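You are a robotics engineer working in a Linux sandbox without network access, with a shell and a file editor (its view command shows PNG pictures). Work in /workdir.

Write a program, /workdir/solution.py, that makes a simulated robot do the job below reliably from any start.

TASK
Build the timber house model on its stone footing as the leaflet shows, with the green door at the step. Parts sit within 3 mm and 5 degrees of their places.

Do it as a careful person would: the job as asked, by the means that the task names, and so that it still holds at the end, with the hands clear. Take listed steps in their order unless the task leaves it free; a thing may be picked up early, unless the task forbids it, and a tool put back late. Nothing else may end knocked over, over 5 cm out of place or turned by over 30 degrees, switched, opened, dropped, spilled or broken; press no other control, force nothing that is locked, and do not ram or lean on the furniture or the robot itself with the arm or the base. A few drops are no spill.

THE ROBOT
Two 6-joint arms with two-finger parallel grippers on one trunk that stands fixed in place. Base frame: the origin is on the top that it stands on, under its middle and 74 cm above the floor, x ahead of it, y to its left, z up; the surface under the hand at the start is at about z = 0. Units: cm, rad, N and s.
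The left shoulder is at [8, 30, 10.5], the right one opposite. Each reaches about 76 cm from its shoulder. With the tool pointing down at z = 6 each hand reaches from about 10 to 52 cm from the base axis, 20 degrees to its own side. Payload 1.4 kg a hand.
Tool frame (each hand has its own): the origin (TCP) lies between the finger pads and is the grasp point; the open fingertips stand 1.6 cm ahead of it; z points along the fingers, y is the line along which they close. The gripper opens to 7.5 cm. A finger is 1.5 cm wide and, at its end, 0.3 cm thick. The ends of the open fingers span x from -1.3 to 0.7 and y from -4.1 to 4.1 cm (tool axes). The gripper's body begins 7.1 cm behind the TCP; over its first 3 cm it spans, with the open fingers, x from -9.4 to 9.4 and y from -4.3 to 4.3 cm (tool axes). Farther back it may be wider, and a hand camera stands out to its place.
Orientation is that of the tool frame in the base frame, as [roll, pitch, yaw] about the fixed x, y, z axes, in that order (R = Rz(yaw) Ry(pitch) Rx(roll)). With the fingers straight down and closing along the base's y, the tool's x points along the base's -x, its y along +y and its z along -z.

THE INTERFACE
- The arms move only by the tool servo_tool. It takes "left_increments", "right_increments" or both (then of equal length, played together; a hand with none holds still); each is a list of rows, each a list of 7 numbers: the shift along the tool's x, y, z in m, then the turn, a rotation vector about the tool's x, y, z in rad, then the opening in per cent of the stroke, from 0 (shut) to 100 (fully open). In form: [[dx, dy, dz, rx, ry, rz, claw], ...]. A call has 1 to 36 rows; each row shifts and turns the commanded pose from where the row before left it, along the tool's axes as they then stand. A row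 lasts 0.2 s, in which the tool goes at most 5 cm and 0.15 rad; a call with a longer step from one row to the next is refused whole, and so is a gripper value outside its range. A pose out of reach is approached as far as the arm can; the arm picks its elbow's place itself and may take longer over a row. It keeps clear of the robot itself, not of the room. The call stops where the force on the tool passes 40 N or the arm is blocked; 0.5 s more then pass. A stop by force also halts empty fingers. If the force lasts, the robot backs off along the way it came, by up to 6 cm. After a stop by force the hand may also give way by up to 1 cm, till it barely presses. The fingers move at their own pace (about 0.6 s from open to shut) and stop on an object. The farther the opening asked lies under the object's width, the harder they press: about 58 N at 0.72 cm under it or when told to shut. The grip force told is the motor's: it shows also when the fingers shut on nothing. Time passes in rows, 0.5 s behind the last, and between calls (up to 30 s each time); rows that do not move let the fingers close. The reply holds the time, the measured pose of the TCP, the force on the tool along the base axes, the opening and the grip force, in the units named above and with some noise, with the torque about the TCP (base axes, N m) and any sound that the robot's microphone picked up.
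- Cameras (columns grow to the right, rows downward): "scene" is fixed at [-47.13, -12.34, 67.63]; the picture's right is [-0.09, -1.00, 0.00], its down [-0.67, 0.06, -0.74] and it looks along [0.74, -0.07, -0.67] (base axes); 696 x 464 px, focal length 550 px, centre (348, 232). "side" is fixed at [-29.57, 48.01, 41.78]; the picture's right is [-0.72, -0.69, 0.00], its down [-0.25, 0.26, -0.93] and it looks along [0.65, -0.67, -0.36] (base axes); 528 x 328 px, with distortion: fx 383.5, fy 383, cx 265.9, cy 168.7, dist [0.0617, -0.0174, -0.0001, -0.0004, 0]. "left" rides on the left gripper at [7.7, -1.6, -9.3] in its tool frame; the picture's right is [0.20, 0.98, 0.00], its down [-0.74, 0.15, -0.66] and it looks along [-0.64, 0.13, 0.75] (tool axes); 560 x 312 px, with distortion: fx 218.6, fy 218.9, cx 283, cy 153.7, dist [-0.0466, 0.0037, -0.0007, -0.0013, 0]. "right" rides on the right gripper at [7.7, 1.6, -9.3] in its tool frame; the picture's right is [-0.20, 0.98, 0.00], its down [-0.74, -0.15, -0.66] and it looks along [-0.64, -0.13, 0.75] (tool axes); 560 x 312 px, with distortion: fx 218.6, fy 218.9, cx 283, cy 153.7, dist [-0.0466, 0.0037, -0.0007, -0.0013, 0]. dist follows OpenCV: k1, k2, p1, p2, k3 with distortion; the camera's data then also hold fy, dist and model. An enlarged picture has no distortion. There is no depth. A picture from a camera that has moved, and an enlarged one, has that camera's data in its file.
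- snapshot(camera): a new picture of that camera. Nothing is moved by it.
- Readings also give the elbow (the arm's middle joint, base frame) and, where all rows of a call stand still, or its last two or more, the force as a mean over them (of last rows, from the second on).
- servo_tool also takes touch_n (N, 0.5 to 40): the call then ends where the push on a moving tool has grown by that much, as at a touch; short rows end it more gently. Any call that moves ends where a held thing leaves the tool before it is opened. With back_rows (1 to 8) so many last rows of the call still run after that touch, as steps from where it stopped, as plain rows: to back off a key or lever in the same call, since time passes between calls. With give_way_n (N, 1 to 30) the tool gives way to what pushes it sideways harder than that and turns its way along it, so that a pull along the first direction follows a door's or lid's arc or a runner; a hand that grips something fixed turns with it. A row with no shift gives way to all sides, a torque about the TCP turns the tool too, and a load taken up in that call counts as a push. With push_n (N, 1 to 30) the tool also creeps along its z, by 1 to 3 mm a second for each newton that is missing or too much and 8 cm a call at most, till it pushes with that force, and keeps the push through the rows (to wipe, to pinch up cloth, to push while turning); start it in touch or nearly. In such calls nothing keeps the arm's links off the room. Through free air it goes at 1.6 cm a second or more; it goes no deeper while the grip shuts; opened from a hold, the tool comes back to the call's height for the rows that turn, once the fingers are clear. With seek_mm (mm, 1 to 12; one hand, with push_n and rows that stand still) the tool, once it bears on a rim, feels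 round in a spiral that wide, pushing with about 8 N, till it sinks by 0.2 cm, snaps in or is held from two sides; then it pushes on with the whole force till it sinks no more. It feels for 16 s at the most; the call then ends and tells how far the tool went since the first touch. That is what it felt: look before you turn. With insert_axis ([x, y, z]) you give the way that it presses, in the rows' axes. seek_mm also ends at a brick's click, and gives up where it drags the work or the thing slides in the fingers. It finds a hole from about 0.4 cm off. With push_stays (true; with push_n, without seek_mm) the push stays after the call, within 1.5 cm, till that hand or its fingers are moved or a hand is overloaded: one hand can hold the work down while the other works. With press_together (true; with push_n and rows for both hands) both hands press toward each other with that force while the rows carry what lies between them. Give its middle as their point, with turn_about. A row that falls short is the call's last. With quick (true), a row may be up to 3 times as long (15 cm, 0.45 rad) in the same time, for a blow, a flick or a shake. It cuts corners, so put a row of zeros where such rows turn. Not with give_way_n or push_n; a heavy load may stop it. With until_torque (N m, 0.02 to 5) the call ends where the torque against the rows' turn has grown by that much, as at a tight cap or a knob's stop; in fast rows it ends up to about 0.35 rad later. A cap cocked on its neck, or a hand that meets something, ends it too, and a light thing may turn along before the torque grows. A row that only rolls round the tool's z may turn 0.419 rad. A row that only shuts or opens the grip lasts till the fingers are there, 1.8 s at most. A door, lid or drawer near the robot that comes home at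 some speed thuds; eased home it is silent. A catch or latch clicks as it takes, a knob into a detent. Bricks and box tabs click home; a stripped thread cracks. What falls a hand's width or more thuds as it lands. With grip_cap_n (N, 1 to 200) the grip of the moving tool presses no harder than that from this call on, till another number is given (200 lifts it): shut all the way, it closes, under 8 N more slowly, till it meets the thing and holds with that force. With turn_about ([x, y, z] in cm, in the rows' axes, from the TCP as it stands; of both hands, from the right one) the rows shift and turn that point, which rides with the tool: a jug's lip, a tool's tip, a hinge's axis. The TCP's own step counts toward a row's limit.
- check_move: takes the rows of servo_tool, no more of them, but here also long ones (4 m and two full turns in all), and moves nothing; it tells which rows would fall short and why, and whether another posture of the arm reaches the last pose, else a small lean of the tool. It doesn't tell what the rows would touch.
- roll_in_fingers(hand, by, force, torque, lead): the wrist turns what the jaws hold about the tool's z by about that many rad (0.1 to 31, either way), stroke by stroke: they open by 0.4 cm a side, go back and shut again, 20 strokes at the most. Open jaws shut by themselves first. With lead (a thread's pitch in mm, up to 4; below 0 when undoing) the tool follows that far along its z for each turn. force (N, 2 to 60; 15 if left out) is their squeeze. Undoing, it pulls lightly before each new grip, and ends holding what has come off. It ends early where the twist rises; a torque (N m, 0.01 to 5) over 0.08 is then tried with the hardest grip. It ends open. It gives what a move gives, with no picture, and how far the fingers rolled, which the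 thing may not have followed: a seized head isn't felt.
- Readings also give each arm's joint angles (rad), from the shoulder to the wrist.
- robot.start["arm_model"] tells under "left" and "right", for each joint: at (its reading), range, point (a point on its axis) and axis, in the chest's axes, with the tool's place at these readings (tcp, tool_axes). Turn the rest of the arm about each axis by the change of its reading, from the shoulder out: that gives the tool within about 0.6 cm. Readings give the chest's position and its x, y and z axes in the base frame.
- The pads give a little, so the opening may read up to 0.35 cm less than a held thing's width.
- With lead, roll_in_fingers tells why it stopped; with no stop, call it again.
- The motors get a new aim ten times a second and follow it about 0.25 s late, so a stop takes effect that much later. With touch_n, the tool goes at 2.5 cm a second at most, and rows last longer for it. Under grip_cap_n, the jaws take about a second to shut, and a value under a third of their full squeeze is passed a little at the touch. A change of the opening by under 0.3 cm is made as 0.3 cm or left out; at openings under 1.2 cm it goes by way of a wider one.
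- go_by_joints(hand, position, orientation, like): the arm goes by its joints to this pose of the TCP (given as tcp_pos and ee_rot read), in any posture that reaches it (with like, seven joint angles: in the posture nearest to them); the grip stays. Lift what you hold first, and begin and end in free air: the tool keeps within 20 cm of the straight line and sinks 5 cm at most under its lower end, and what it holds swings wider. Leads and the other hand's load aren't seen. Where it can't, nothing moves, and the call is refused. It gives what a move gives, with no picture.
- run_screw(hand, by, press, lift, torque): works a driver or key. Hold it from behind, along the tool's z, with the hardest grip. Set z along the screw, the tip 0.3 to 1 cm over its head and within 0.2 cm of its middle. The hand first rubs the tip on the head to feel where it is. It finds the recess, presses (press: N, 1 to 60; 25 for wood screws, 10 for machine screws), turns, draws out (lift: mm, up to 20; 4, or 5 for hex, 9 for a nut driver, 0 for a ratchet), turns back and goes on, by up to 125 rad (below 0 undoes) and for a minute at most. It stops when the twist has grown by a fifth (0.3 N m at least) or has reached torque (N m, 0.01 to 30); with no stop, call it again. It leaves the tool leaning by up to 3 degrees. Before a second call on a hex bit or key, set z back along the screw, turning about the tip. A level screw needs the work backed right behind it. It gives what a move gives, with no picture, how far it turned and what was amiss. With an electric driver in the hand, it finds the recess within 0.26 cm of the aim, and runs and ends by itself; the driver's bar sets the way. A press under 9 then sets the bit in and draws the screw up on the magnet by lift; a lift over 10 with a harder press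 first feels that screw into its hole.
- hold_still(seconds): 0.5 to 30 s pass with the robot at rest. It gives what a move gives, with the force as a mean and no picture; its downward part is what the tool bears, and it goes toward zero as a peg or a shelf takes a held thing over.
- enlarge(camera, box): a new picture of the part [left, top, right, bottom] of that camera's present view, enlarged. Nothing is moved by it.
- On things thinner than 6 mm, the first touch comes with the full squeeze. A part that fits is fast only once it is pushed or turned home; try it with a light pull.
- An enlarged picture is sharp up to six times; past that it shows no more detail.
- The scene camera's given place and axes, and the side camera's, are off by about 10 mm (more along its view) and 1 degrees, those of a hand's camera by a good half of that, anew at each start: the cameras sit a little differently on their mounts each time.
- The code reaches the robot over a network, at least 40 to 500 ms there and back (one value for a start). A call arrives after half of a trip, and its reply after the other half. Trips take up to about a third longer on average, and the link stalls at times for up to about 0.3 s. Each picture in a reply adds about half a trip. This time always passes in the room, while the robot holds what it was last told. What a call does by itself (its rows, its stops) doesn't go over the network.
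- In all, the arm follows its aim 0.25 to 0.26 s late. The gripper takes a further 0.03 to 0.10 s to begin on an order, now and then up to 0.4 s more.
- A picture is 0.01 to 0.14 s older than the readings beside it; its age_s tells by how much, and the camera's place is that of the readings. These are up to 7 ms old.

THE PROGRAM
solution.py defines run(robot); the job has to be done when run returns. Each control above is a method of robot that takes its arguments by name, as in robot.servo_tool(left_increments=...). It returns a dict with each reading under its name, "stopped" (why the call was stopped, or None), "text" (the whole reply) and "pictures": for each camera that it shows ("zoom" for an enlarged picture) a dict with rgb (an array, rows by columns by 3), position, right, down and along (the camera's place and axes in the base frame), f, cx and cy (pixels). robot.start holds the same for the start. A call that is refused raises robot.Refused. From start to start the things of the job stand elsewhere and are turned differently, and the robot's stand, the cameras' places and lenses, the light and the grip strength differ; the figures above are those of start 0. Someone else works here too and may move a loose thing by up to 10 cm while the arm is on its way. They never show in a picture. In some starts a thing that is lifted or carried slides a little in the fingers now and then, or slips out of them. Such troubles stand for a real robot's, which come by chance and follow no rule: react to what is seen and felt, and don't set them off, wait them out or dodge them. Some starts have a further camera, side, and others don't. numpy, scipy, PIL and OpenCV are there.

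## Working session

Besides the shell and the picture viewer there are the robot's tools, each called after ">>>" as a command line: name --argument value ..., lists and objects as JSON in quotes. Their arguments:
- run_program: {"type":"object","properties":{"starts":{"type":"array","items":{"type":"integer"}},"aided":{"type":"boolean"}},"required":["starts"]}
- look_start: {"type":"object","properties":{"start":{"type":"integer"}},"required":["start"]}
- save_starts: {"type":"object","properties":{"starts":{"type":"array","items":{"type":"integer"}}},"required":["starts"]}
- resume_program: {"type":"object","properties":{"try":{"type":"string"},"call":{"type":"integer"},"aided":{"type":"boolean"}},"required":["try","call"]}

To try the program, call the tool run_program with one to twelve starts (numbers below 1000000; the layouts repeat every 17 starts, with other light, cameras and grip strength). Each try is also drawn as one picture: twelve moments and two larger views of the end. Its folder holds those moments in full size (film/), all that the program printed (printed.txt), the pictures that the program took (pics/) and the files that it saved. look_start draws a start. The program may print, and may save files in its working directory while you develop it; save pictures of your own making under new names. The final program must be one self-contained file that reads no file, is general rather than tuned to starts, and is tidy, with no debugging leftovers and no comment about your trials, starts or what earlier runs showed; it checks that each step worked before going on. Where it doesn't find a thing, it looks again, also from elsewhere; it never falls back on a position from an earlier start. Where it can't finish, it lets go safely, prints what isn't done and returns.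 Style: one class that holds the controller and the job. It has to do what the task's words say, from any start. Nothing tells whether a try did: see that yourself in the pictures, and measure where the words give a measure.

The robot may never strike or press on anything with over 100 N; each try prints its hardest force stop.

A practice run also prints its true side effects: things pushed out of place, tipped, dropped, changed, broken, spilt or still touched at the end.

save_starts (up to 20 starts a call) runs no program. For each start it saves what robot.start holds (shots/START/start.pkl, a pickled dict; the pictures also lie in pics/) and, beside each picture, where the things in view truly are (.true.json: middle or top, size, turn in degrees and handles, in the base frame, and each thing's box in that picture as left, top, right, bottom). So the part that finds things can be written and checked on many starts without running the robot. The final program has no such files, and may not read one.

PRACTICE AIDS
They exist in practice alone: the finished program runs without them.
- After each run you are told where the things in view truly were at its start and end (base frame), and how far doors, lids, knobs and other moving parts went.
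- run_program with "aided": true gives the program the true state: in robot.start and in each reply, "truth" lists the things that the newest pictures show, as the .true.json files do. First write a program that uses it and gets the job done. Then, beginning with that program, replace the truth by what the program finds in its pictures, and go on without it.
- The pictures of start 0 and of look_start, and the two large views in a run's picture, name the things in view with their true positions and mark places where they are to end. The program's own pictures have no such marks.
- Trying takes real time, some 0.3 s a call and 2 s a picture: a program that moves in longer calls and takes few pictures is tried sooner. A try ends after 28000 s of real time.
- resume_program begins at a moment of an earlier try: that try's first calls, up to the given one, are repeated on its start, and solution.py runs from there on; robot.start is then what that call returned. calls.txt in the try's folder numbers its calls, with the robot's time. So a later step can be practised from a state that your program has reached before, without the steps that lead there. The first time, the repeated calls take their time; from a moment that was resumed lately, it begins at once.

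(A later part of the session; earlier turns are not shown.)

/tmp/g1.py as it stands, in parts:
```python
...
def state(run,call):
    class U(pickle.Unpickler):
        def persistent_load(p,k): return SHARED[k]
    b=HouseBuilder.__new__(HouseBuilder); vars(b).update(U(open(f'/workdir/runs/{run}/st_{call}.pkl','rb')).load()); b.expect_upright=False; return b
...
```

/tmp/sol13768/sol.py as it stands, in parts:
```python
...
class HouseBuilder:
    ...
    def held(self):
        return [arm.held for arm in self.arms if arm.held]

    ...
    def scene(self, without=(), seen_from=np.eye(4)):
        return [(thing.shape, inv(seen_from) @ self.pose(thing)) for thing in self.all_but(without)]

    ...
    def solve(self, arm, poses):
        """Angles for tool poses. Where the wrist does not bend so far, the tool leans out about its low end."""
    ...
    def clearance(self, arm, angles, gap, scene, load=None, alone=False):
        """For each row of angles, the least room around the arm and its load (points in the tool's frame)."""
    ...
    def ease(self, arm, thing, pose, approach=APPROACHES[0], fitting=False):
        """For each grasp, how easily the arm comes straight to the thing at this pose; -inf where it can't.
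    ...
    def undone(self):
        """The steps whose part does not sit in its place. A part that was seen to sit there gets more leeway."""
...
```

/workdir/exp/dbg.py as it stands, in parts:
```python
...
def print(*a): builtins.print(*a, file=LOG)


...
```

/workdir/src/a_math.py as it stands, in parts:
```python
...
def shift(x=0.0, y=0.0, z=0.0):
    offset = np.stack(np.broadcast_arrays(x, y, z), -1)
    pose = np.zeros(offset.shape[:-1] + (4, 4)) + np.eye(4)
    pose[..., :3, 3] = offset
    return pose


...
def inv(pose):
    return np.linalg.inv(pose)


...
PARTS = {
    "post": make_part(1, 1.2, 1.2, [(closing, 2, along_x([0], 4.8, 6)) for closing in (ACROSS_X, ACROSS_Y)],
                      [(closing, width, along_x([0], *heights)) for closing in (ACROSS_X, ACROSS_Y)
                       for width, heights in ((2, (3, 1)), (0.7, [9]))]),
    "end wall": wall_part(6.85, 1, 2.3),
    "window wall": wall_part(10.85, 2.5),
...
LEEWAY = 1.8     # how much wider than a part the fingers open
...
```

>>> resume_program --try "037_start123" --call 939

```text
start 123: the program ran to its end; ended at 1742 s after 198 calls; force stops 0; side effects: none; picture: runs/038_start123/film.png
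truly, at the start (base frame, cm): stone footing middle [37.5, 13.5, 1.3], turned -88.0 degrees; corner post middle [24.6, 28.9, 4.9], turned -124.0 degrees; corner post middle [17.3, 37.4, 4.9], turned 30.0 degrees; corner post middle [16.5, 42.1, 4.9], turned -61.0 degrees; corner post middle [13.7, 48.5, 4.9], turned 32.0 degrees; window wall middle [36.3, 41.1, 3.9], turned -1.0 degrees; end wall middle [36.2, 35.6, 3.9], turned -1.0 degrees; end wall middle [36.4, 46.6, 3.9], turned -1.0 degrees; door wall middle [36.5, 52.1, 3.9], turned -1.0 degrees; wall plate middle [16.8, -9.1, 0.5], turned -54.0 degrees; wall plate middle [26.4, -9.8, 0.5], turned -90.0 degrees; gable middle [39.3, 0.2, 2.3], turned -89.0 degrees; gable middle [42.5, -10.4, 2.3], turned -87.0 degrees; ridge beam middle [32.3, -10.8, 2.6], turned -74.0 degrees; roof middle [48.1, -23.8, 3.2], turned -77.0 degrees; chimney middle [17.7, -21.9, 1.5], turned -89.0 degrees
truly, at the end (base frame, cm): stone footing middle [37.5, 13.5, 1.3], turned -88.0 degrees; corner post middle [41.7, 7.7, 5.7], turned 92.0 degrees; corner post middle [33.2, 19.4, 5.7], turned -88.0 degrees; corner post middle [41.3, 19.7, 5.7], turned -178.0 degrees; corner post middle [33.7, 7.4, 5.7], turned 2.0 degrees; window wall middle [41.5, 13.7, 5.3], turned -87.0 degrees; end wall middle [37.7, 7.6, 5.3], turned 2.0 degrees; end wall middle [37.2, 19.6, 5.3], turned 2.0 degrees; door wall middle [33.5, 13.4, 5.3], turned -87.0 degrees; wall plate middle [41.5, 13.7, 9.1], turned 92.0 degrees; wall plate middle [33.5, 13.4, 9.1], turned -88.0 degrees; gable middle [37.2, 19.6, 11.9], turned -88.0 degrees; gable middle [37.7, 7.5, 11.9], turned -88.0 degrees; ridge beam middle [37.5, 13.5, 15.0], turned -88.0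 degrees; roof middle [37.5, 13.5, 13.0], turned -88.0 degrees; chimney middle [37.4, 13.6, 17.7], turned -88.0 degrees
The house is built. END troubles 2 call 1137 clock 1742 cpu 54
```

```bash
cd /workdir; ./lg 038_start123 150 | head -5; grep -E "PLAN|TROUBLE|->" runs/038_start123/log.txt | cut -c1-150; echo; sed -n '/=== call 538/,/=== call 7[0-9][0-9]/p' runs/037_start134/log.txt | grep -v steered | cut -c1-190 | head -90; cat /tmp/g1.py; cat /tmp/m3.py
```

```text
   -> True [36.6  1.9  0. ] [-0. -0.  1.]
PLAN 1 chimney pick right -5.9 [36.6  1.9  0. ] [ 18. -11.   0.] 
PLAN 1 chimney place right -1.9 [36.5  2.   5.8] [21.  3.  0.] 
PLAN 1 chimney pick left 6.7 [21.   3.4  0. ] direct 
PLAN 1 chimney place left 2.9 [21.   3.6  3.4] direct 
TROUBLE the left arm was stopped: stopped in row 9 (left hand): the held thing left the tool; the commanded pose is now the measured one
   -> True [24.3 -8.3  1.1] [-0.  1.  0.]
PLAN 1 chimney pick right 6.0 [24.4 -8.3  1.1] direct 
PLAN 1 chimney place right 2.0 [24.4 -8.4  6.1] direct 

=== call 538 clock 826 cpu 235
PLAN 9 end wall pick left 1.2 [40.5 15.   0.6] direct 
   approach 0 [0. 0. 0.] True
      [d99 c546] 
   hover 15.0 0.98
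      [d100 c547] 
   hover 14.8 0.94
      [d101 c549] 
   hover 14.7 0.9
   picked -0.37 0.53 [0. 0. 1.]
      [d102 c554] 
=== call 554 clock 850 cpu 239
PLAN 9 end wall place left -12.4 [40.3 15.1  4. ] [26.  4. 13.] HANDOVER
      [d103 c562] 
   hover 9.8 0.96
      [d104 c563] 
   hover 9.8 0.89
      [d105 c565] 
   hover 10.5 0.91
   picked -0.19 0.55 [ 0.24 -0.84  0.48]
      [d106 c572] 
=== call 574 clock 906 cpu 353
PLAN 9 end wall place right -4.5 [27.1  1.7 13.1] direct 
      [d107 c582] 
      [d108 c586] 
   misfit [ 0.07 10.22  1.08] 39.6 0.96 [ 0.8  1.1 -0.3]
      [d109 c591] 
   misfit [0.12 8.94 0.52] 38.0 0.95 [-0.4 -1.   0.7]
      [d110 c595] 
   misfit [0.03 6.88 0.48] 35.6 0.94 [0.  0.4 0.7]
      [d111 c599] 
   misfit [0.09 5.46 0.6 ] 30.8 0.98 [ 0.2 -0.1  1. ]
      [d112 c603] 
   misfit [0.04 4.41 0.09] 28.7 0.95 [ 0.8 -0.1  1.2]
   STOPPED stopped in row 8 (right hand): the force on the tool changed by as much as was asked; the commanded pose now lies on the row's line, as far along as the tool got | clock: 962.4 ; 
   short [ 0.88 -0.07  2.47 -0.36  0.84  0.37] [ 0.87  0.01  2.51 -0.35  0.76  0.41]
TROUBLE the right arm was stopped: stopped in row 8 (right hand): the force on the tool changed by as much as was asked; the commanded pose now lies on the row's line, as far along as the to
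=== call 607 clock 967 cpu 382
PLAN 9 end wall place right -9.4 [42.4 -8.6 12.4] direct 
      [d113 c615] 
   doubt [('window wall', 23, -0.08), ('post', 39, 0.1)]
      [d114 c619] 
   misfit [0.66 9.58 4.99] 35.7 0.9 [-0.5  0.  -0.7]
   doubt [('window wall', 23, -0.08), ('post', 38, 0.14)]
      [d115 c626] 
   misfit [0.12 9.1  0.47] 37.5 0.91 [0.1 0.3 1.3]
   doubt [('window wall', 28, -0.04), ('post', 39, 0.09), ('post', 15, 0.14)]
      [d116 c630] 
   misfit [0.1  6.92 0.69] 39.0 0.93 [0.6 0.2 0.7]
   doubt [('window wall', 30, 0.18), ('post', 15, 0.09)]
      [d117 c634] 
   misfit [0.13 5.65 0.73] 35.4 0.94 [0.  1.1 0.2]
   doubt [('window wall', 33, 0.16), ('post', 31, 0.14), ('post', 16, 0.12)]
      [d118 c638] 
   misfit [0.1  4.39 0.63] 30.7 0.96 [0.3 0.6 1.1]
   STOPPED stopped in row 6 (right hand): the force on the tool changed by as much as was asked; the commanded pose now lies on the row's line, as far along as the tool got | clock: 1033.2 ;
   short [ 0.89 -0.06  2.51 -0.46  0.85  0.32] [ 0.88  0.04  2.57 -0.54  0.81  0.35]
TROUBLE the right arm was stopped: stopped in row 6 (right hand): the force on the tool changed by as much as was asked; the commanded pose now lies on the row's line, as far along as the to
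=== call 642 clock 1038 cpu 481
REVIEW window wall [45.2 -2.4  2. ]
      [d119] 
   study window wall 2 21.7 0.96
   -> True [45.2 -2.5  2. ] [ 0.   -0.08  1.  ]
REVIEW post [45.2 -8.5  0.8]
      [d120] 
   study post 2 [] 0.23
post []
      [d121] 
       [45.5 -8.8  1.1] (19.8, [(48.3, 0.86)])
      [d122] 
       [45.5 -8.7  0. ] (-9.9, [(46.0, 0.23)])
      [d123] 
   study post 4 46.2 0.95
      grooves [1.64 1.54]
   -> True [45.  -8.6  1. ] [0.01 0.11 0.99]
PLAN 9 end wall place right -10.1 [ 29.2 -30.1  28.2] [24.  2.  8.] HANDOVER
      [d124 c686] 
   hover 17.4 0.95
      [d125 c687] 
   hover 14.9 0.88
      [d126 c690] 
   hover 14.7 0.85
   picked -0.04 0.53 [-0.11  0.77  0.63]
      [d127 c697] 
=== call 699 clock 1156 cpu 597
PLAN 10 end wall place left -13.2 [24.   3.9  9.1] [12. -9.  0.] 
      [d128 c707] 
      [d129 c711] 
   misfit [0.76 2.93 2.26] 42.7 0.93 [-0.6  0.5 -0.3]
      [d130 c718] 
from dev import *
SHARED = {**SHAPES, **{k: getattr(S,k) for k in ('ON_TABLE', 'IN_SLOT', 'IN_HAND', 'SLID', 'SET_DOWN', 'FALLING', 'ASKEW')}}
def state(run,call):
    class U(pickle.Unpickler):
        def persistent_load(p,k): return SHARED[k]
    b=HouseBuilder.__new__(HouseBuilder); vars(b).update(U(open(f'/workdir/runs/{run}/st_{call}.pkl','rb')).load()); b.expect_upright=False; return b
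if __name__=='__main__':
  for run,call in (('027_start10',281),('027_start5',495),('027_start7',848)):
    b=state(run,call); t=[t for t in b.of_kind('end wall') if t.spread is not S.IN_SLOT][0]
    print(run,b.pose(t)[:3].round(2).tolist(),t.parent and t.parent.kind,t.stray)
    pk=b.picks(t); print(' picks',np.isfinite(pk).sum(1),pk.max())
    sc=b.scene; b.scene=lambda without=(),seen_from=np.eye(4): []
    pk=b.picks(t); print(' picks alone',np.isfinite(pk).sum(1),pk.max()); del b.scene
    print(' near',[(o.kind,round(float(distance([(o.shape,b.pose(o))],b.outline(t)).min()),1)) for o in b.all_but([t]) if distance([(o.shape,b.pose(o))],b.outline(t)).min()<6])
import sys; sys.path.insert(0,'/tmp')
from m1 import *
def all_cases():
    out=[]
    for run in RUNS:
        log=open(f'/workdir/runs/{run}/log.txt').read(); seen=set()
        for m in re.finditer(r'=== call (\d+)[^\n]*\nPLAN (\d+) ([a-z ]+) pick (\w+) (\S+) \[([^\]]*)\] ([^\n]*)',log):
            if m[2] in seen: continue
            seen.add(m[2]); out.append((run,int(m[1]),m[3],m[4],float(m[5]),m[7].strip()))
    return out
def one3(c):
    b=state(c[0],c[1]); steps=b.undone(); things=[t for t in b.of_kind(steps[0][0]) if t.step is None]; t0=time.time()
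    try: p=b.choose(things,*[pl for k,pl in steps if k==things[0].kind])
    except RuntimeError: return c,None
    ap=max(b.approaches(p.thing),key=lambda one:b.ease(p.arm,p.thing,b.pose(p.thing),one)[p.index]) if p.worth<5 else APPROACHES[0]
    return c,(p.arm.name,round(float(p.worth),1),'direct' if p.parent else 'handover' if p.taker else 'stop',(to_twist(ap.skew)[3:]/DEG).round(),bool(PARTS[p.thing.kind].firm[p.index]),round(time.time()-t0,1))
if __name__=='__main__':
    res=mp.Pool(2).map(one3,all_cases(),1); print(len(res),sorted({int(r.split('start')[1])%17 for r in RUNS}))
    for c,r in res:
        if r is None or abs(r[1]-c[4])>0.6 or r[2]!='direct' or r[3].any() or not r[4]: print(c,r)
```

```bash
cd /workdir; sed -n 1,330p src/a_math.py
```

```text
"""Build the timber house model with two arms and their cameras.

The parts are known solids. A Kalman filter fits their edges to the pictures and so
estimates both where they are and how far the arms' readings are off. Each part is
looked at, picked with a grasp that also suits its place, lined up by eye, lowered
and checked. Units: cm, rad, N.
"""
import contextlib
import itertools
from types import SimpleNamespace as Record

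import cv2
import numpy as np
from scipy.linalg import block_diag
from scipy.ndimage import distance_transform_edt, gaussian_filter1d, maximum_filter, maximum_filter1d
from scipy.optimize import linear_sum_assignment
from scipy.sparse.csgraph import dijkstra
from scipy.spatial import ConvexHull
from scipy.spatial.distance import cdist
from scipy.spatial.transform import Rotation

DEG = np.pi / 180
UP = np.array([0.0, 0.0, 1.0])


# ---------------------------------------------------------------- rigid motions

def turn(axis, angle):
    angle = np.asarray(angle, float)
    pose = np.zeros(angle.shape + (4, 4)) + np.eye(4)
    i, j = (axis + 1) % 3, (axis + 2) % 3
    pose[..., i, i] = pose[..., j, j] = np.cos(angle)
    pose[..., j, i], pose[..., i, j] = np.sin(angle), -np.sin(angle)
    return pose


def shift(x=0.0, y=0.0, z=0.0):
    offset = np.stack(np.broadcast_arrays(x, y, z), -1)
    pose = np.zeros(offset.shape[:-1] + (4, 4)) + np.eye(4)
    pose[..., :3, 3] = offset
    return pose


def frame(axes, origin=(0, 0, 0)):
    """The pose whose x, y and z axes lie nearest to the three given ones."""
    left, _, right = np.linalg.svd(np.transpose(axes))
    pose = shift(*origin)
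    pose[:3, :3] = left @ right
    return pose


def inv(pose):
    return np.linalg.inv(pose)


def apply(pose, points):
    return points @ np.swapaxes(pose[..., :3, :3], -1, -2) + pose[..., None, :3, 3]


def from_twist(twist):
    pose = shift(*twist[:3])
    pose[:3, :3] = Rotation.from_rotvec(twist[3:]).as_matrix()
    return pose


def to_twist(pose):
    return np.r_[pose[:3, 3], Rotation.from_matrix(pose[:3, :3]).as_rotvec()]


def angle_of(pose):
    return np.arccos(np.clip((np.trace(pose, axis1=-2, axis2=-1) - 2) / 2, -1, 1))


def nudged(pose, twist):
    """The pose moved by a twist that is given along the base's axes, about the pose's origin."""
    return shift(*pose[:3, 3]) @ from_twist(twist) @ shift(*-pose[:3, 3]) @ pose


def adjoint(pose):
    """Takes a small twist in the pose's own axes to the base frame."""
    rotation = pose[:3, :3]
    lever = np.cross(pose[:3, 3], rotation.T).T
    return np.block([[rotation, lever], [np.zeros((3, 3)), rotation]])


def along(ways, lengths):
    """Shifts by these lengths along these ways."""
    return shift(*np.moveaxis(np.asarray(lengths)[..., None] * ways, -1, 0))


def unit(vectors):
    return vectors / np.maximum(np.linalg.norm(vectors, axis=-1, keepdims=True), 1e-9)


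# ---------------------------------------------------------------- the robot

JOINT_AXES = (2, 1, 1, 1, 0, 2)
JOINT_OFFSETS = shift(np.array([0, 2, 0, -6, 0, 0]), 0, np.array([0, 0, 26.4, 24.5, 7.4, 0]))
TCP = shift(4.4, 0, 16.62)
LOWER = np.array([-2.583, -1.536, 0.035, -1.536, -1.536, -2.059])
UPPER = np.array([2.583, 2.059, 3.054, 1.536, 1.536, 2.059])
FRICTION = np.array([0.006, 0.010, 0.012, 0.005, 0.010, 0.010])  # how far a joint trails its aim
LEAD = np.array([0.0035, 0.010, 0.0055, 0.005, 0.005, 0.0045])  # by how much its aim must lead a moving joint
LEAD_BIAS = np.array([0, -0.003, 0.0045, -0.004, 0, 0])
SIDEWAYS = np.array([True, False, False, False, True, True])    # the joints that rest in a vertical move
LINK_MASSES = np.array([0, 1.47, 0.98, 0.47, 0.4, 0.7])
LINK_CENTRES = np.array([[0, 0, 0], [0, 0, 13], [-5, 0, 12], [0, 0, 5], [0, 0, 2], [0.5, 0, 6]])
LEVERS = np.array([40, 40, 35, 22, 18, 10])                     # how far the hand moves for a joint's turn
PARKED = np.array([0, -0.35, 1.3, 1.45, 0, 0])
MARGIN = 2.0                                                    # kept around the arm on its way
OVERHANG = 16                                                   # how far the hands go beyond the things
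STROKE = 7.5
EMPTY = 0.25                                                    # fingers this close hold nothing
ROW_UNITS = np.array([100, 100, 100, 1, 1, 1])

# What the filter learns of an arm, six numbers each: (expected value, spread).
ARM_ERRORS = (
    ([0, 0.005, 0, 0, 0, 0], [0.015, 0.025, 0.025, 0.045, 0.045, 0.045]),        # joint zeros
    ([0, 0.0012, 0.0004, 0.006, 0.013, 0], [1e-4, 1e-3, 1e-3, 6e-3, 0.01, 1e-4]),  # sag per N m
    ([0.45, 0.07, 0.05, 0.1, 0.08, 0.14], [0.15, 0.06, 0.06, 0.1, 0.08, 0.1]),  # play per lag
    ([0] * 6, [0.001, 0.001, 0.0012, 0.0015, 0.0015, 0.0015]),                  # the rest
    ([0, 0, 0, 0, -0.012, 0], [0.9, 0.5, 0.35, 0.009, 0.013, 0.002]),           # shoulder's place
    ([0] * 6, [0.45, 0.45, 0.9, 0.01, 0.01, 0.01]),                             # camera's mount
)

# The robot's bulk as balls (x, y, z, radius), link by link.
LINK_BALLS = (
    [(0, 0, -6, 3.9), (2, 0, 0, 3.7)],
    [(0, 0, z, 3.8) for z in (5, 9, 13, 17, 21)] + [(0, 0, 26.4, 5)],
    [(-4, 0, 3, 4.8), (-6, 0, 24.5, 4.5)] + [(-6, 0, z, 3.7) for z in (7, 11, 15, 19)],
    [(-3.5, 0, 2, 3.8), (-5, 0, 7.4, 4.2)],
    [(0, 0, 0, 4)],
)
HAND_BALLS = ([(x, y, -7.5, 1.7) for x in (-8.4, -5.8, -3.2, -0.6) for y in (-3.4, -1.1, 1.1, 3.4)]
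              + [(-4.4, 0, z, 3.4) for z in (-11, -14)] + [(-8.4, 0, -9.8, 1.8)]
              + [(x, 0, -11.8, 1.3) for x in (0, 2, 4, 6)])
FINGER_ROWS = ((1.3, -0.9, 0.3), (0.7, -1.5, 0.36), (0, -2.2, 0.46), (-0.8, -3, 0.6),  # z, far x, radius
               (-1.8, -4, 0.8), (-3, -5.4, 1), (-4.5, -8, 1.3), (-6, -9.6, 1.5))
FINGER_BALLS = np.array([(x, r, z, r) for z, far, r in FINGER_ROWS
                         for x in np.linspace(0.7 - r, far + r, 2 + int((0.7 - far - 2 * r) / (1.3 * r)))])
STAND_BALLS = np.array([(0, 0, 2, 5), (0, 0, 8, 4), (-13, 0, 65, 7.5)]  # the mast and the arms' feet
                       + [(max(-0.38 * (z - 8), -15), 0, z, 2.7) for z in range(12, 61, 3)]
                       + [(x, y0 + y, -0.8, 2.3) for x in (4, 8) for y0 in (-30, 30) for y in (-8.5, -6, 6, 8.5)])
KEEP_OUT = np.array([(6, y0 + side * y, z, 4.8)  # the robot lets no hand come nearer to the arms' feet
                     for y0 in (-30, 30) for side in (-1, 1) for y, z in ((6, 2.5), (2.5, 7))])


def link_poses(angles):
    """The six links in the shoulder's frame; the angles may come in any array of sixes."""
    poses, pose = [], np.eye(4)
    for k, axis in enumerate(JOINT_AXES):
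        pose = pose @ JOINT_OFFSETS[k] @ turn(axis, angles[..., k])
        poses.append(pose)
    return np.stack(poses, -3)


def forward(angles):
    return link_poses(angles)[..., 5, :, :] @ TCP


def inverse(pose):
    """Joint angles for tool poses in the shoulder's frame; nan where out of reach."""
    upper, fore, bend = 26.4, np.hypot(24.5, 6), np.arctan2(6, 24.5)
    wrist = (pose @ inv(TCP))[..., :3, 3]
    pan = np.arctan2(wrist[..., 1], wrist[..., 0])
    rest = turn(2, -pan) @ pose
    pitch = np.arctan2(rest[..., 0, 2], rest[..., 2, 2]) % (2 * np.pi)
    out = np.hypot(wrist[..., 0], wrist[..., 1]) - 2 - 7.4 * np.sin(pitch)
    up = wrist[..., 2] - 7.4 * np.cos(pitch)
    cosine = (out ** 2 + up ** 2 - upper ** 2 - fore ** 2) / (2 * upper * fore)
    elbow = np.arccos(np.where(np.abs(cosine) < 1, cosine, np.nan))
    lean = np.arctan2(out, up) - np.arctan2(fore * np.sin(elbow), upper + fore * cosine)
    return np.stack([pan, lean, elbow + bend, pitch - lean - elbow - bend,
                     -np.arcsin(np.clip(rest[..., 1, 2], -1, 1)),
                     np.arctan2(rest[..., 1, 0], rest[..., 1, 1])], -1)


def joint_room(angles):
    """How far the angles are from joint limits and from a straight or locked arm."""
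    room = np.minimum(angles - LOWER, UPPER - angles) - [0, 0, 0.45, 0, 0.2, 0]
    wrist = link_poses(angles)[..., 4, :2, 3]
    off_axis = (wrist[..., 0] * np.cos(angles[..., 0]) + wrist[..., 1] * np.sin(angles[..., 0]) - 9) / 20
    return np.nan_to_num(np.minimum(room.min(-1), off_axis), nan=-1)


def efforts(path):
    """How many rows each step along a path of joint angles takes at an even pace."""
    poses = forward(path)
    steps = inv(poses[:-1]) @ poses[1:]
    return np.maximum(np.linalg.norm(steps[:, :3, 3], axis=1) / 3.6, angle_of(steps) / 0.12)


def joint_line(start, end):
    return np.linspace(start, end, 3 + int(np.abs(end - start) @ LEVERS / 2.5))


def shortest_way(nodes, spare):
    """The corners of a way from the first of the nodes (joint angles) to the second with room to spare, or None."""
    costs, tried = cdist(nodes * LEVERS, nodes * LEVERS) ** 1.3 + 10, set()
    for _ in range(400):
        before = dijkstra(costs, indices=1, return_predecessors=True)[1]
        if before[0] < 0:
            break
        path = [0]
        while path[-1] != 1:
            path.append(before[path[-1]])
        for a, b in zip(path, path[1:]):
            if (a, b) not in tried and spare(joint_line(nodes[a], nodes[b])).min() < 0:
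                costs[a, b] = costs[b, a] = np.inf
                break
            tried.add((a, b))
        else:
            return list(nodes[path[1:]])
    return None


def winding_way(ends, spare, random):
    """The same out of a narrow place: two trees of ways grow from the ends till they meet."""
    def grow(tree, target):
        branch = tree[np.argmin(np.abs([way[-1] - target for way in tree]) @ LEVERS)]
        line = joint_line(branch[-1], target)
        count = np.minimum.accumulate(spare(line[:16]) > 0.1).sum()
        if count > 1:
            tree.append(branch + [line[count - 1]])
        return count > 1

    trees = [[[end]] for end in ends]
    for _ in range(1500):
        one, two = trees = trees[::-1]
        if grow(one, one[random.integers(len(one))][-1] + random.choice([0.1, 0.3, 0.8]) * random.normal(size=6)):
            while grow(two, one[-1][-1]):
                if np.allclose(two[-1][-1], one[-1][-1]):
                    return shortest_way(np.vstack([ends, *one[-1][1:], *two[-1][1:-1]]), spare)
    return None


def gravity_torques(angles):
    poses = link_poses(angles)
    centres = apply(poses, LINK_CENTRES[:, None])[..., 0, :]
    torques = []
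    for k, axis in enumerate(JOINT_AXES):
        lever = LINK_MASSES[k:] @ (centres[..., k:, :] - poses[..., k, None, :3, 3])
        torques.append((np.cross(lever, [0, 0, -0.0981]) * poses[..., k, :3, axis]).sum(-1))
    return np.stack(torques, -1)


# ---------------------------------------------------------------- the parts

CREAM, BLACK, PINE, BROWN, RED, WHITE, GREEN, GREY = range(8)
PAINTS = (  # hue, least and most brightness, tolerance
    ((1, 0.92, 0.785), 18, 250, 0.035), ((1, 0.97, 0.97), 0, 48, 0.12),
    ((1, 0.77, 0.48), 18, 255, 0.06), ((1, 0.58, 0.32), 6, 190, 0.06),
    ((1, 0.25, 0.22), 6, 190, 0.13), ((1, 0.93, 0.86), 12, 255, 0.1),
    ((0.35, 1, 0.5), 12, 160, 0.15), ((1, 1, 1), 28, 255, 0.04))


def box(x0, x1, y0, y1, z0, z1):
    return np.array(list(itertools.product((x0, x1), (y0, y1), (z0, z1))), float)


def block(half_x, half_y, z0, z1, x=0.0):
    return box(x - half_x, x + half_x, -half_y, half_y, z0, z1)


def prism(axis, start, end, outline):
    return np.array([np.insert(np.array(p, float), axis, t) for p in outline for t in (start, end)])


def rod(x, *rings):
    return np.array([(x + r * np.cos(a), r * np.sin(a), z) for z, r in rings
                     for a in np.arange(12) * np.pi / 6])


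def footing_solids():
    solids = [(block(4.97, 8, 0.8, 2), CREAM)]
    for side in (-1, 1):
        span = (0, 6 * side - 1.03, 6 * side + 1.03)
        solids.append((box(7.03 * side, 10 * side, -8, 8, 0.8, 2), CREAM))
        solids.append((prism(*span, [(s * y, z) for s in (-1, 1)
                                     for y, z in ((2.96, 0.8), (2.96, 1.86), (2.85, 2))]), CREAM))
        solids += [(prism(*span, [(8 * s, 0.8), (8 * s, 2), (5.15 * s, 2), (5.04 * s, 1.86),
                                  (5.04 * s, 0.8)]), CREAM) for s in (-1, 1)]
    return solids + [(block(10, 8, 0, 0.8), BLACK), (box(-1.78, 1.78, -7.38, -5.82, 2, 2.5), PINE)]


def post_solids():
    lip = [(-1, 0), (-0.355, 0), (-0.355, 7.65), (-0.5, 7.8), (-1, 7.8)]
    corner = np.vstack([box(0.355, 1, 0.355, 1, 0, 7.65), box(0.5, 1, 0.5, 1, 7.8, 7.8)[::2]])
    shaft = [box(-1, 0.5, -1, 0.5, 0, 7.8), prism(0, 0.5, 1, lip), prism(1, 0.5, 1, lip), corner]
    return [(np.vstack([np.maximum(solid, [-1, -1, 0.15]), solid[solid[:, 2] == 0].clip(-0.85, 0.85)]), BROWN)
            for solid in shaft] + [(rod(0, (7.8, 0.355), (9.45, 0.355), (9.8, 0.2)), PINE)]


def wall_solids(half_length, *windows):
    return [(block(half_length, 0.3, 0, 6.5), RED)] + [(block(1.12, 0.305, 2.44, 5.09, x), GREY) for x in windows]


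def gable_solids():
    return [(block(1, 5.8, 0, 1.2), BROWN), (block(0.4, 0.65, 1.2, 3.45), RED)] + [
        (prism(0, -0.4, 0.4, [(0.65 * s, 1.2), (5.8 * s, 1.2), (0.8 * s, 4.7), (0.65 * s, 4.55)]), RED)
        for s in (-1, 1)]


def roof_solids():
    return [(block(8.6, 0.9, 5, 6.4), BLACK)] + [
        (prism(0, -8.6, 8.6, [(7.17 * s, 0), (7.18 * s, 0.62), (0.9 * s, 5), (0.6 * s, 4.53)]), BLACK)
        for s in (-1, 1)]


def rack_solids():
    cuts = [-9.85] + [y + 0.38 * s for y in SLOTS for s in (-1, 1)] + [9.85]
    return [(block(4.48, 9.85, 0, 0.6), PINE)] + [
        (box(-4.48, 4.48, a, b, 0.6, 2.2), PINE) for a, b in zip(cuts[::2], cuts[1::2])]


SLOTS = (-8.25, -2.75, 2.75, 8.25)
SOLIDS = {  # each thing as convex solids with their paints; the origin is the middle of its foot
    "footing": footing_solids(),
    "post": post_solids(),
    "end wall": wall_solids(3.425, 0),
    "window wall": wall_solids(5.425, -2.2, 2.2),
    "door wall": wall_solids(5.425, -3.2, 3.2) + [(block(1.41, 0.305, 0.01, 5.33), GREY),
                                                  (block(1.1, 0.31, 0.02, 5.04), GREEN)],
    "plate": [(block(7.6, 0.985, 0, 1), PINE)] + [(rod(x, (-0.005, 0.425), (1.005, 0.425)), BLACK)
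                                                  for x in (-6, 6)],
    "gable": gable_solids(),
    "ridge beam": [(block(7.8, 0.6, 0.62, 2), PINE), (block(5.55, 0.6, 0, 0.62), PINE),
                   (block(0.4, 0.4, 2, 5.2), PINE)],
    "roof": roof_solids(),
    "chimney": [(block(1.1, 1.1, 0, 3), WHITE), (block(0.46, 0.46, -0.005, 3.005), BLACK)],
```

```bash
cd /workdir; cat show; ./show 037_start134:112 ; sed -n 330,432p src/a_math.py
```

```text
#!/usr/bin/env python3
# show RUN:shot[:tile] ... -> v/a.png (tiles of debug overlays)
import sys,glob,cv2,numpy as np
T=[]
for a in sys.argv[1:]:
    p=a.split(':'); im=cv2.imread(glob.glob('/workdir/runs/%s/d%03d*'%(p[0],int(p[1])))[0])
    t=[im[y:y+540,x:x+840] for y in range(0,len(im),540) for x in range(0,im.shape[1],840)]
    T+=[t[int(k)] for k in p[2]] if len(p)>2 else [x for x in t if x.any()]
w=3 if len(T)>4 else 2
T=[cv2.resize(t,(1260//w,810//w),interpolation=cv2.INTER_AREA) for t in T]; T+=[0*T[0]]*(-len(T)%w)
cv2.imwrite('/workdir/v/a.png',np.vstack([np.hstack(T[k:k+w]) for k in range(0,len(T),w)]))
    "chimney": [(block(1.1, 1.1, 0, 3), WHITE), (block(0.46, 0.46, -0.005, 3.005), BLACK)],
    "rack": rack_solids(),
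    "full rack": rack_solids() + [(box(-3.425, 3.425, y - 0.3, y + 0.3, 0.6, 7.1), RED) for y in SLOTS],
    "leaflet": [(prism(0, -21, 21, [(-9.65, 0), (-9.3, 0), (6, 26.5), (5.65, 26.5)]), WHITE),
                (block(21, 9.65, 0, 0.3), WHITE)]
    + [(prism(0, x - 0.15, x + 0.15, [(-9.2, 0.3), (9.65, 0.3), (1, 18)]), WHITE) for x in (-10.7, 10.7)],
}


def depths(shape, points):
    """For each point and solid: how far outside of it the point lies (at least)."""
    return np.maximum.reduceat(points @ shape.planes[:, :3].T + shape.planes[:, 3], shape.first, axis=-1)


def make_shape(kind):
    """The faces of a thing, and points along its edges."""
    planes, paints, points, ways, lengths = [], [], [], [], []
    for corners, paint in SOLIDS[kind]:
        faces = np.unique(ConvexHull(corners).equations.round(6), axis=0)
        planes.append(faces)
        paints += [paint] * len(faces)
        on_face = np.abs(corners @ faces[:, :3].T + faces[:, 3]) < 1e-4
        for i, j in itertools.combinations(range(len(corners)), 2):
            if (on_face[i] & on_face[j]).sum() >= 2:
                edge = corners[j] - corners[i]
                count = int(np.clip(round(np.linalg.norm(edge) / 0.25), 1, 60))
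                points += list(corners[i] + np.outer(np.arange(count) + 0.5, edge / count))
                ways += [unit(edge)] * count
                lengths += [np.linalg.norm(edge)] * count
    corners = np.vstack([c for c, _ in SOLIDS[kind]])
    sizes = [len(p) for p in planes]
    shape = Record(planes=np.vstack(planes), first=np.cumsum([0] + sizes[:-1]), paints=np.array(paints),
                   solid=np.repeat(np.arange(len(sizes)), sizes), corners=corners,
                   solids=SOLIDS[kind], low=corners.min(0), high=corners.max(0))
    shape.middle, shape.radius = (shape.low + shape.high) / 2, np.linalg.norm(shape.high - shape.low) / 2

    # Keep only edges that show: not those buried, or where two solids of one paint lie flush.
    points, ways, lengths = np.array(points), np.array(ways), np.array(lengths)
    across = unit(np.cross(ways, [0.31, 0.52, 0.79]))
    around = np.arange(24)[:, None, None] * np.pi / 12
    depth = depths(shape, points + 0.003 * (across * np.cos(around) + np.cross(ways, across) * np.sin(around)))
    inside, paint = depth.min(-1) < 0, shape.paints[shape.first][depth.argmin(-1)]
    mixed = np.where(inside, paint, -1).max(0) > np.where(inside, paint, 99).min(0)
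    shows = np.flatnonzero((inside.sum(0) < 24) & ((inside.sum(0) != 12) | mixed))
    shows = shows[np.sort(np.unique((points[shows] * 20).round(), axis=0, return_index=True)[1])]
    if kind == "leaflet":  # its foot is lost in its shadow
        shows = shows[points[shows, 2] > 0.5]
    shape.points, shape.ways, shape.lengths = points[shows], ways[shows], lengths[shows]
    shape.steps = shape.lengths / np.clip((shape.lengths / 0.25).round(), 1, 60)
    shape.skin = shape.points[np.unique((shape.points / 1.2).round(), axis=0, return_index=True)[1]]
    if kind == "footing":  # the sockets' walls lie in deep shade
        upright = np.abs(shape.planes[:, 2]) < 0.1
        shape.paints[upright & (np.abs(shape.planes[:, 3]) < 7.5) & (shape.paints == CREAM)] = BLACK
    return shape


def surface_samples(shape, count, random):
    """Points strewn evenly over a thing, with their normals and paints."""
    hulls = [(ConvexHull(corners), paint) for corners, paint in shape.solids]
    triangles = np.vstack([hull.points[hull.simplices] for hull, _ in hulls])
    faces = np.vstack([np.c_[hull.equations[:, :3], [paint] * hull.nsimplex] for hull, paint in hulls])
    areas = np.linalg.norm(np.cross(*np.moveaxis(triangles[:, 1:] - triangles[:, :1], 1, 0)), axis=1)
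    picks = random.choice(len(areas), 10 * count, p=areas / areas.sum())
    points, faces = (random.dirichlet([1, 1, 1], len(picks))[..., None] * triangles[picks]).sum(1), faces[picks]
    outer = np.flatnonzero((depths(shape, points + 0.002 * faces[:, :3]).min(-1) > 0) & (faces[:, 3] != GREY))[:count]
    return points[outer], faces[outer, :3], faces[outer, 3].astype(int)


SHAPES = {kind: make_shape(kind) for kind in SOLIDS}
FALLEN = {"gable": [(1, 99.7)], "roof": [(0, 136.6), (1, 90), (0, 180)], "footing": [], "leaflet": [],
          "rack": [], "full rack": []}
LEVEL_AXES = np.array([np.eye(4), turn(2, np.pi / 2), turn(1, np.pi / 2)])  # turn a thing's x, y or z to lie along x


def resting(shape, turned):
    """The thing turned as this pose is, and laid on the table with its middle over the origin."""
    pose = frame(turned[:3, :3].T) @ shift(*-shape.middle)
    return shift(z=-apply(pose, shape.corners)[:, 2].min()) @ pose


def laid_flat(shape, pose):
    """The thing tipped onto its side that is nearest to the table, its middle staying over the same spot."""
    axis = np.abs(pose[2, :3]).argmax()
    normal = pose[:3, axis] * np.sign(pose[2, axis])
    tipped = from_twist(np.r_[0, 0, 0, unit(np.cross(normal, UP)) * np.arccos(min(normal[2], 1))])
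    return shift(*(pose @ [*shape.middle, 1])[:2]) @ resting(shape, tipped @ pose)


def fallen_rests(kind):
    """The ways in which a thing can lie when it does not stand upright."""
    return [resting(SHAPES[kind], turn(axis, angle * DEG)) for axis, angle in FALLEN.get(kind, [(0, 90)])]


def lookalikes(kind, pose):
    """The pose, and others that the paints alone do not tell from it."""
    yaws = {"post": (0, 30, 60), "chimney": (0, 30, 60), "leaflet": (0, 180)}.get(kind, [0])
    if pose[2, 2] < 0.9:
        yaws = (0, 90, 180, 270) if kind == "end wall" else (0, 180)
    middle = shift(*apply(pose, SHAPES[kind].middle[None])[0])
    return [middle @ turn(2, yaw * DEG) @ inv(middle) @ pose for yaw in yaws]


def flipped(kind, pose):
```

View /workdir/v/a.png

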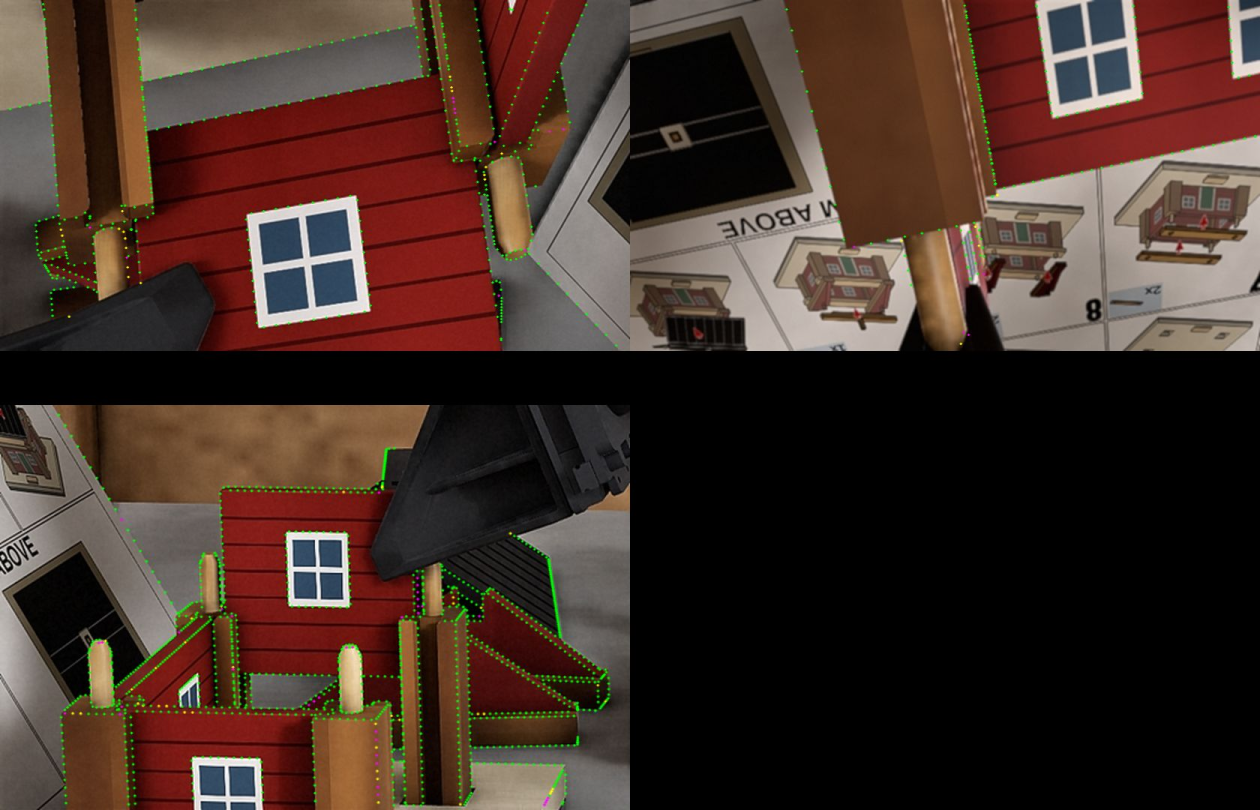

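```bash
cd /workdir; sed -n 444,575p src/a_math.py; grep -n "def hand_balls" -A22 src/c_filter.py
```

```text
def cast(scene, rays):
    """Where rays from the origin first meet the scene, a list of (shape, pose)."""
    hit = Record(depth=np.full(len(rays), 1e3), paint=np.full(len(rays), -1), normal=np.zeros((len(rays), 3)))
    headings = unit(rays)
    for shape, pose in scene:
        middle = pose[:3, :3] @ shape.middle + pose[:3, 3]
        near = np.flatnonzero(middle @ middle - (headings @ middle) ** 2 < shape.radius ** 2)
        if not len(near):
            continue
        normals = shape.planes[:, :3] @ pose[:3, :3].T
        slope = rays[near] @ normals.T + 1e-12
        reach = (normals @ pose[:3, 3] - shape.planes[:, 3]) / slope
        entering = np.where(slope < 0, reach, -1e9)
        enter = np.maximum.reduceat(entering, shape.first, axis=1)
        leave = np.minimum.reduceat(np.where(slope > 0, reach, 1e9), shape.first, axis=1)
        enter[(enter > leave) | (enter < 0)] = 1e9
        nearer = enter.min(1) < hit.depth[near]
        near, enter = near[nearer], enter[nearer]
        face = np.where(shape.solid == enter.argmin(1)[:, None], entering[nearer], -1e9).argmax(1)
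        hit.depth[near], hit.paint[near], hit.normal[near] = enter.min(1), shape.paints[face], normals[face]
    return hit


def ball_distance(balls, points):
    return (cdist(points.reshape(-1, 3), balls[:, :3]) - balls[:, 3]).min(1).reshape(points.shape[:-1])


def distance(scene, points, limit=9.0):
    """How far the points are from the scene at least, up to the limit."""
    flat = points.reshape(-1, 3)
    least = np.full(len(flat), limit)
    for shape, pose in scene:
        middle = pose[:3, :3] @ shape.middle + pose[:3, 3]
        near = np.flatnonzero(((flat - middle) ** 2).sum(1) < (shape.radius + limit) ** 2)
        local = apply(inv(pose), flat[near])
        rough = np.linalg.norm(np.maximum(np.abs(local - shape.middle) - shape.high + shape.middle, 0), axis=1)
        close = rough < least[near]
        fine = depths(shape, local[close]).min(-1)
        near = near[close]
        least[near] = np.minimum(least[near], np.where(fine > 0, np.maximum(fine, rough[close]), fine))
    return least.reshape(points.shape[:-1])


# ---------------------------------------------------------------- the job

STEPS = [(kind, shift(x, y, z) @ turn(2, yaw * DEG)) for kind, x, y, z, yaw in (  # in the footing's frame
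    ("post", -6, 4, 0.8, 270), ("post", 6, 4, 0.8, 180), ("post", -6, -4, 0.8, 0), ("post", 6, -4, 0.8, 90),
    ("window wall", 0, 4, 2, 0), ("end wall", -6, 0, 2, 90), ("end wall", 6, 0, 2, 90),
    ("door wall", 0, -4, 2, 0), ("plate", 0, 4, 8.6, 0), ("plate", 0, -4, 8.6, 0),
    ("gable", -6, 0, 9.6, 0), ("gable", 6, 0, 9.6, 0), ("ridge beam", 0, 0, 12.4, 0),
    ("roof", 0, 0, 9.8, 0), ("chimney", 0, 0, 16.2, 0))]
TIP = np.array([-0.3, 0, 1.3])  # the middle of the fingertips
ACROSS_X, ACROSS_Y, ACROSS_Z = turn(2, np.pi / 2), np.eye(4), turn(0, np.pi / 2)


def make_part(symmetry, passes, enters, grips, makeshifts=()):
    """How a part is handled.

    It looks the same so many times in a turn. Coming down to its place, it passes the top of what is
    around it at one height and enters its fit at another. Each grip gives a frame whose y is the line
    along which the fingers close, the width there, and places for the fingertips, the best first.
    Makeshift grips only serve to pick up a part that has fallen over.
    """
    grasps = []
    for number, (closing, width, places) in enumerate([*grips, *makeshifts]):
        for place, flip, tilt in itertools.product(places, (0, np.pi), np.arange(48) * 7.5 * DEG):
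            corner = 0.55 * abs(np.sin(tilt)) * (1 if np.cos(tilt) < 0.2 else -1)
            pose = shift(*place) @ closing @ shift(z=corner) @ turn(2, flip) @ turn(1, tilt)
            drawback = 0.08 * np.linalg.norm(np.subtract(place, places[0])) + 0.5 * (number >= len(grips))
            grasps.append((pose @ shift(*-TIP), closing[:3, 1], width, drawback, number < len(grips)))
    poses, normals, widths, drawbacks, firm = map(np.array, zip(*grasps))
    return Record(turns=turn(2, np.arange(symmetry) * 2 * np.pi / symmetry), passes=passes, enters=enters,
                  grasps=poses, normals=normals, widths=widths, drawbacks=drawbacks, firm=firm)


def way_out(tools, slant):
    """The ways by which tools leave their grasps: up across the closing line, and by the slant to the tool's back."""
    closing, back = tools[..., :3, 1], -tools[..., :3, 2]
    up = unit(UP - closing * np.where(np.abs(closing[..., 2:]) > 0.1, closing[..., 2:], 0))
    return unit(up + slant * unit(back - up * (back * up).sum(-1, keepdims=True)))


def skewed(tools, skew):
    """The tools turned about their fingertips; the skew's z is up, and its x runs under the closing line."""
    pivots = along(tools[..., :3, :] @ [*TIP, 1], 1) @ turn(2, np.arctan2(tools[..., 1, 1], tools[..., 0, 1]))
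    return pivots @ skew @ inv(pivots) @ tools


def along_x(offsets, *heights, across=(0,)):
    return [(x, y, z) for z in heights for offset in offsets for x in {offset, -offset} for y in across]


def wall_part(length, *offsets):
    faces = (-0.12, 0.12)
    makeshifts = [(ACROSS_Z, 6.5, along_x([0, length / 4, length / 2 - 0.9], 3.25, across=faces)),
                  (ACROSS_Y, 0.6, along_x([0, length / 2 - 1.2], 5.3, 1.2)),
                  (ACROSS_X, length, along_x([0], 3.25, 1.2, 5.3, across=faces))]
    return make_part(2, 8.6, 6.6, [(ACROSS_Y, 0.6, along_x([0, *offsets], 4.2, 2.75))],
                     [grip for grip in makeshifts if grip[1] < STROKE])


PARTS = {
    "post": make_part(1, 1.2, 1.2, [(closing, 2, along_x([0], 4.8, 6)) for closing in (ACROSS_X, ACROSS_Y)],
                      [(closing, width, along_x([0], *heights)) for closing in (ACROSS_X, ACROSS_Y)
                       for width, heights in ((2, (3, 1)), (0.7, [9]))]),
    "end wall": wall_part(6.85, 1, 2.3),
    "window wall": wall_part(10.85, 2.5),
    "door wall": wall_part(10.85, 2.5),
    "plate": make_part(2, 2, 2, [(ACROSS_Y, 1.97, along_x([0, 2, 4], 0.5))], [(ACROSS_Z, 1, along_x([0, 4], 0.5))]),
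    "gable": make_part(2, 1, 1, [(ACROSS_X, 0.8, [(0, y, 2.35) for y in (0, -1.2, 1.2)])],
                       [(ACROSS_X @ ACROSS_Z, 1.2,
                         [(x, y, 0.6) for y in (0, -3.5, 3.5) for x in (-0.82, 0.82)])]),
    "ridge beam": make_part(2, 1.9, 1.9, [(ACROSS_Y, 1.2, along_x([0, 2, 4], 0.8))],
                            [(ACROSS_Z, 2, along_x([2.5, 4.5], 1))]),
    "roof": make_part(2, 7.85, 2.9, [(ACROSS_Y, 1.8, along_x([0, 2.5, 5], 5.55))],
                      [(turn(0, 55 * DEG * side), 0.52, along_x([0, 5.5], 1.7, across=[5.15 * side]))
                       for side in (-1, 1)]),
    "chimney": make_part(4, 1.4, 1.4, [(closing, 2.2, along_x([0], 1, 1.5)) for closing in (ACROSS_X, ACROSS_Y)]),
}
LOOSE_HEIGHT = 11  # no loose part stands higher
HOVER = 1.8      # how far above its first obstacle a hand or part arrives
LEEWAY = 1.8     # how much wider than a part the fingers open
GRIP_FORCE = 35
TOUCH_FORCE = 14  # ends a move down
DETOUR = 12  # what a change of grasp costs, against the ease of grasps
INDIRECT = 4  # the most that a move with such a change is worth
# How a hand may come to a grasp: from so far aside for each cm above it, and with a skew that closing will undo.
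APPROACHES = [Record(slant=slant, skewed=bool(yaw or roll), skew=turn(2, yaw * DEG) @ turn(1, roll * DEG),
                     leeway=LEEWAY + 0.09 * max(abs(yaw) - 15, 0),
                     drawback=slant + 5 * bool(yaw or roll) + 0.1 * abs(yaw) + 0.2 * abs(roll))
              for yaw, roll in [*itertools.product((0, -15, 15), (0, -14, 14)), (-24, 0), (24, 0)]
              for slant in (0, 1.7)]
190:    def hand_balls(self, arm, gap):
191-        lens = arm.mount @ from_twist(arm.errors[-6:]) @ [0, 0, -1.2, 1]
192-        finger = FINGER_BALLS + [0, gap / 2, 0, 0]
193-        return np.vstack([finger, finger * [1, -1, 1, 1], [*lens[:3], 2.1], HAND_BALLS])
194-
195-    def balls(self, arm, angles, gap):
196-        """Centres and radii of the balls that make up an arm, fingers first."""
197-        links = self.shoulder(arm) @ link_poses(angles)
198-        groups = [(links[..., 5, :, :] @ TCP, self.hand_balls(arm, gap))]
199-        groups += [(links[..., k, :, :], np.array(LINK_BALLS[k])) for k in range(4, -1, -1)]
200-        return (np.concatenate([apply(pose, balls[:, :3]) for pose, balls in groups], -2),
201-                np.concatenate([balls[:, 3] for _, balls in groups]))
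202-
203-    def standing_balls(self, arm):
204-        return np.column_stack(self.balls(arm, self.angles(arm), arm.stance.gap))
205-
206-    # ------------------------------------------------------------ seeing
207-
208-    def make_view(self, camera, picture, balls=None):
209-        view = Record(camera=camera, stance=getattr(camera, "stance", None), rgb=picture["rgb"],
210-                      focal=picture["f"], centre=np.array([picture["cx"], picture["cy"]]) - 0.5)
211-        if balls is None:
212-            balls = np.vstack([STAND_BALLS] + [self.standing_balls(arm) for arm in self.arms])
```

```bash
cd /workdir; ./mk; cat > /tmp/c1.py <<'E'
import sys; sys.path.insert(0,'/tmp')
from g1 import *
b=state('037_start134',574); t=b.held()[0]; arm=t.parent
for kind,place in b.undone()[:1]:
  for goal in place@PARTS[kind].turns:
    pose=b.pose(b.things[0])@goal
    w=b.ease(arm,t,pose,fitting=True)[arm.grasp]
    tool=pose@inv(t.local)
    ang=b.solve(arm,shift(z=np.array([0,1,2,3,4,6.]))@tool)
    print(w,[b.clearance(arm,ang,g,b.scene([t]),alone=True).round(2) for g in (0.6,0.6+LEEWAY)])
E
./py /tmp/c1.py
```

```text
-inf [array([nan, nan, nan, nan, nan, nan]), array([nan, nan, nan, nan, nan, nan])]
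-4.531107163637038 [array([-0.71, -0.71, -0.56, -0.07,  0.03,  1.08]), array([0.19, 0.19, 0.19, 0.19, 0.8 , 1.61])]
```

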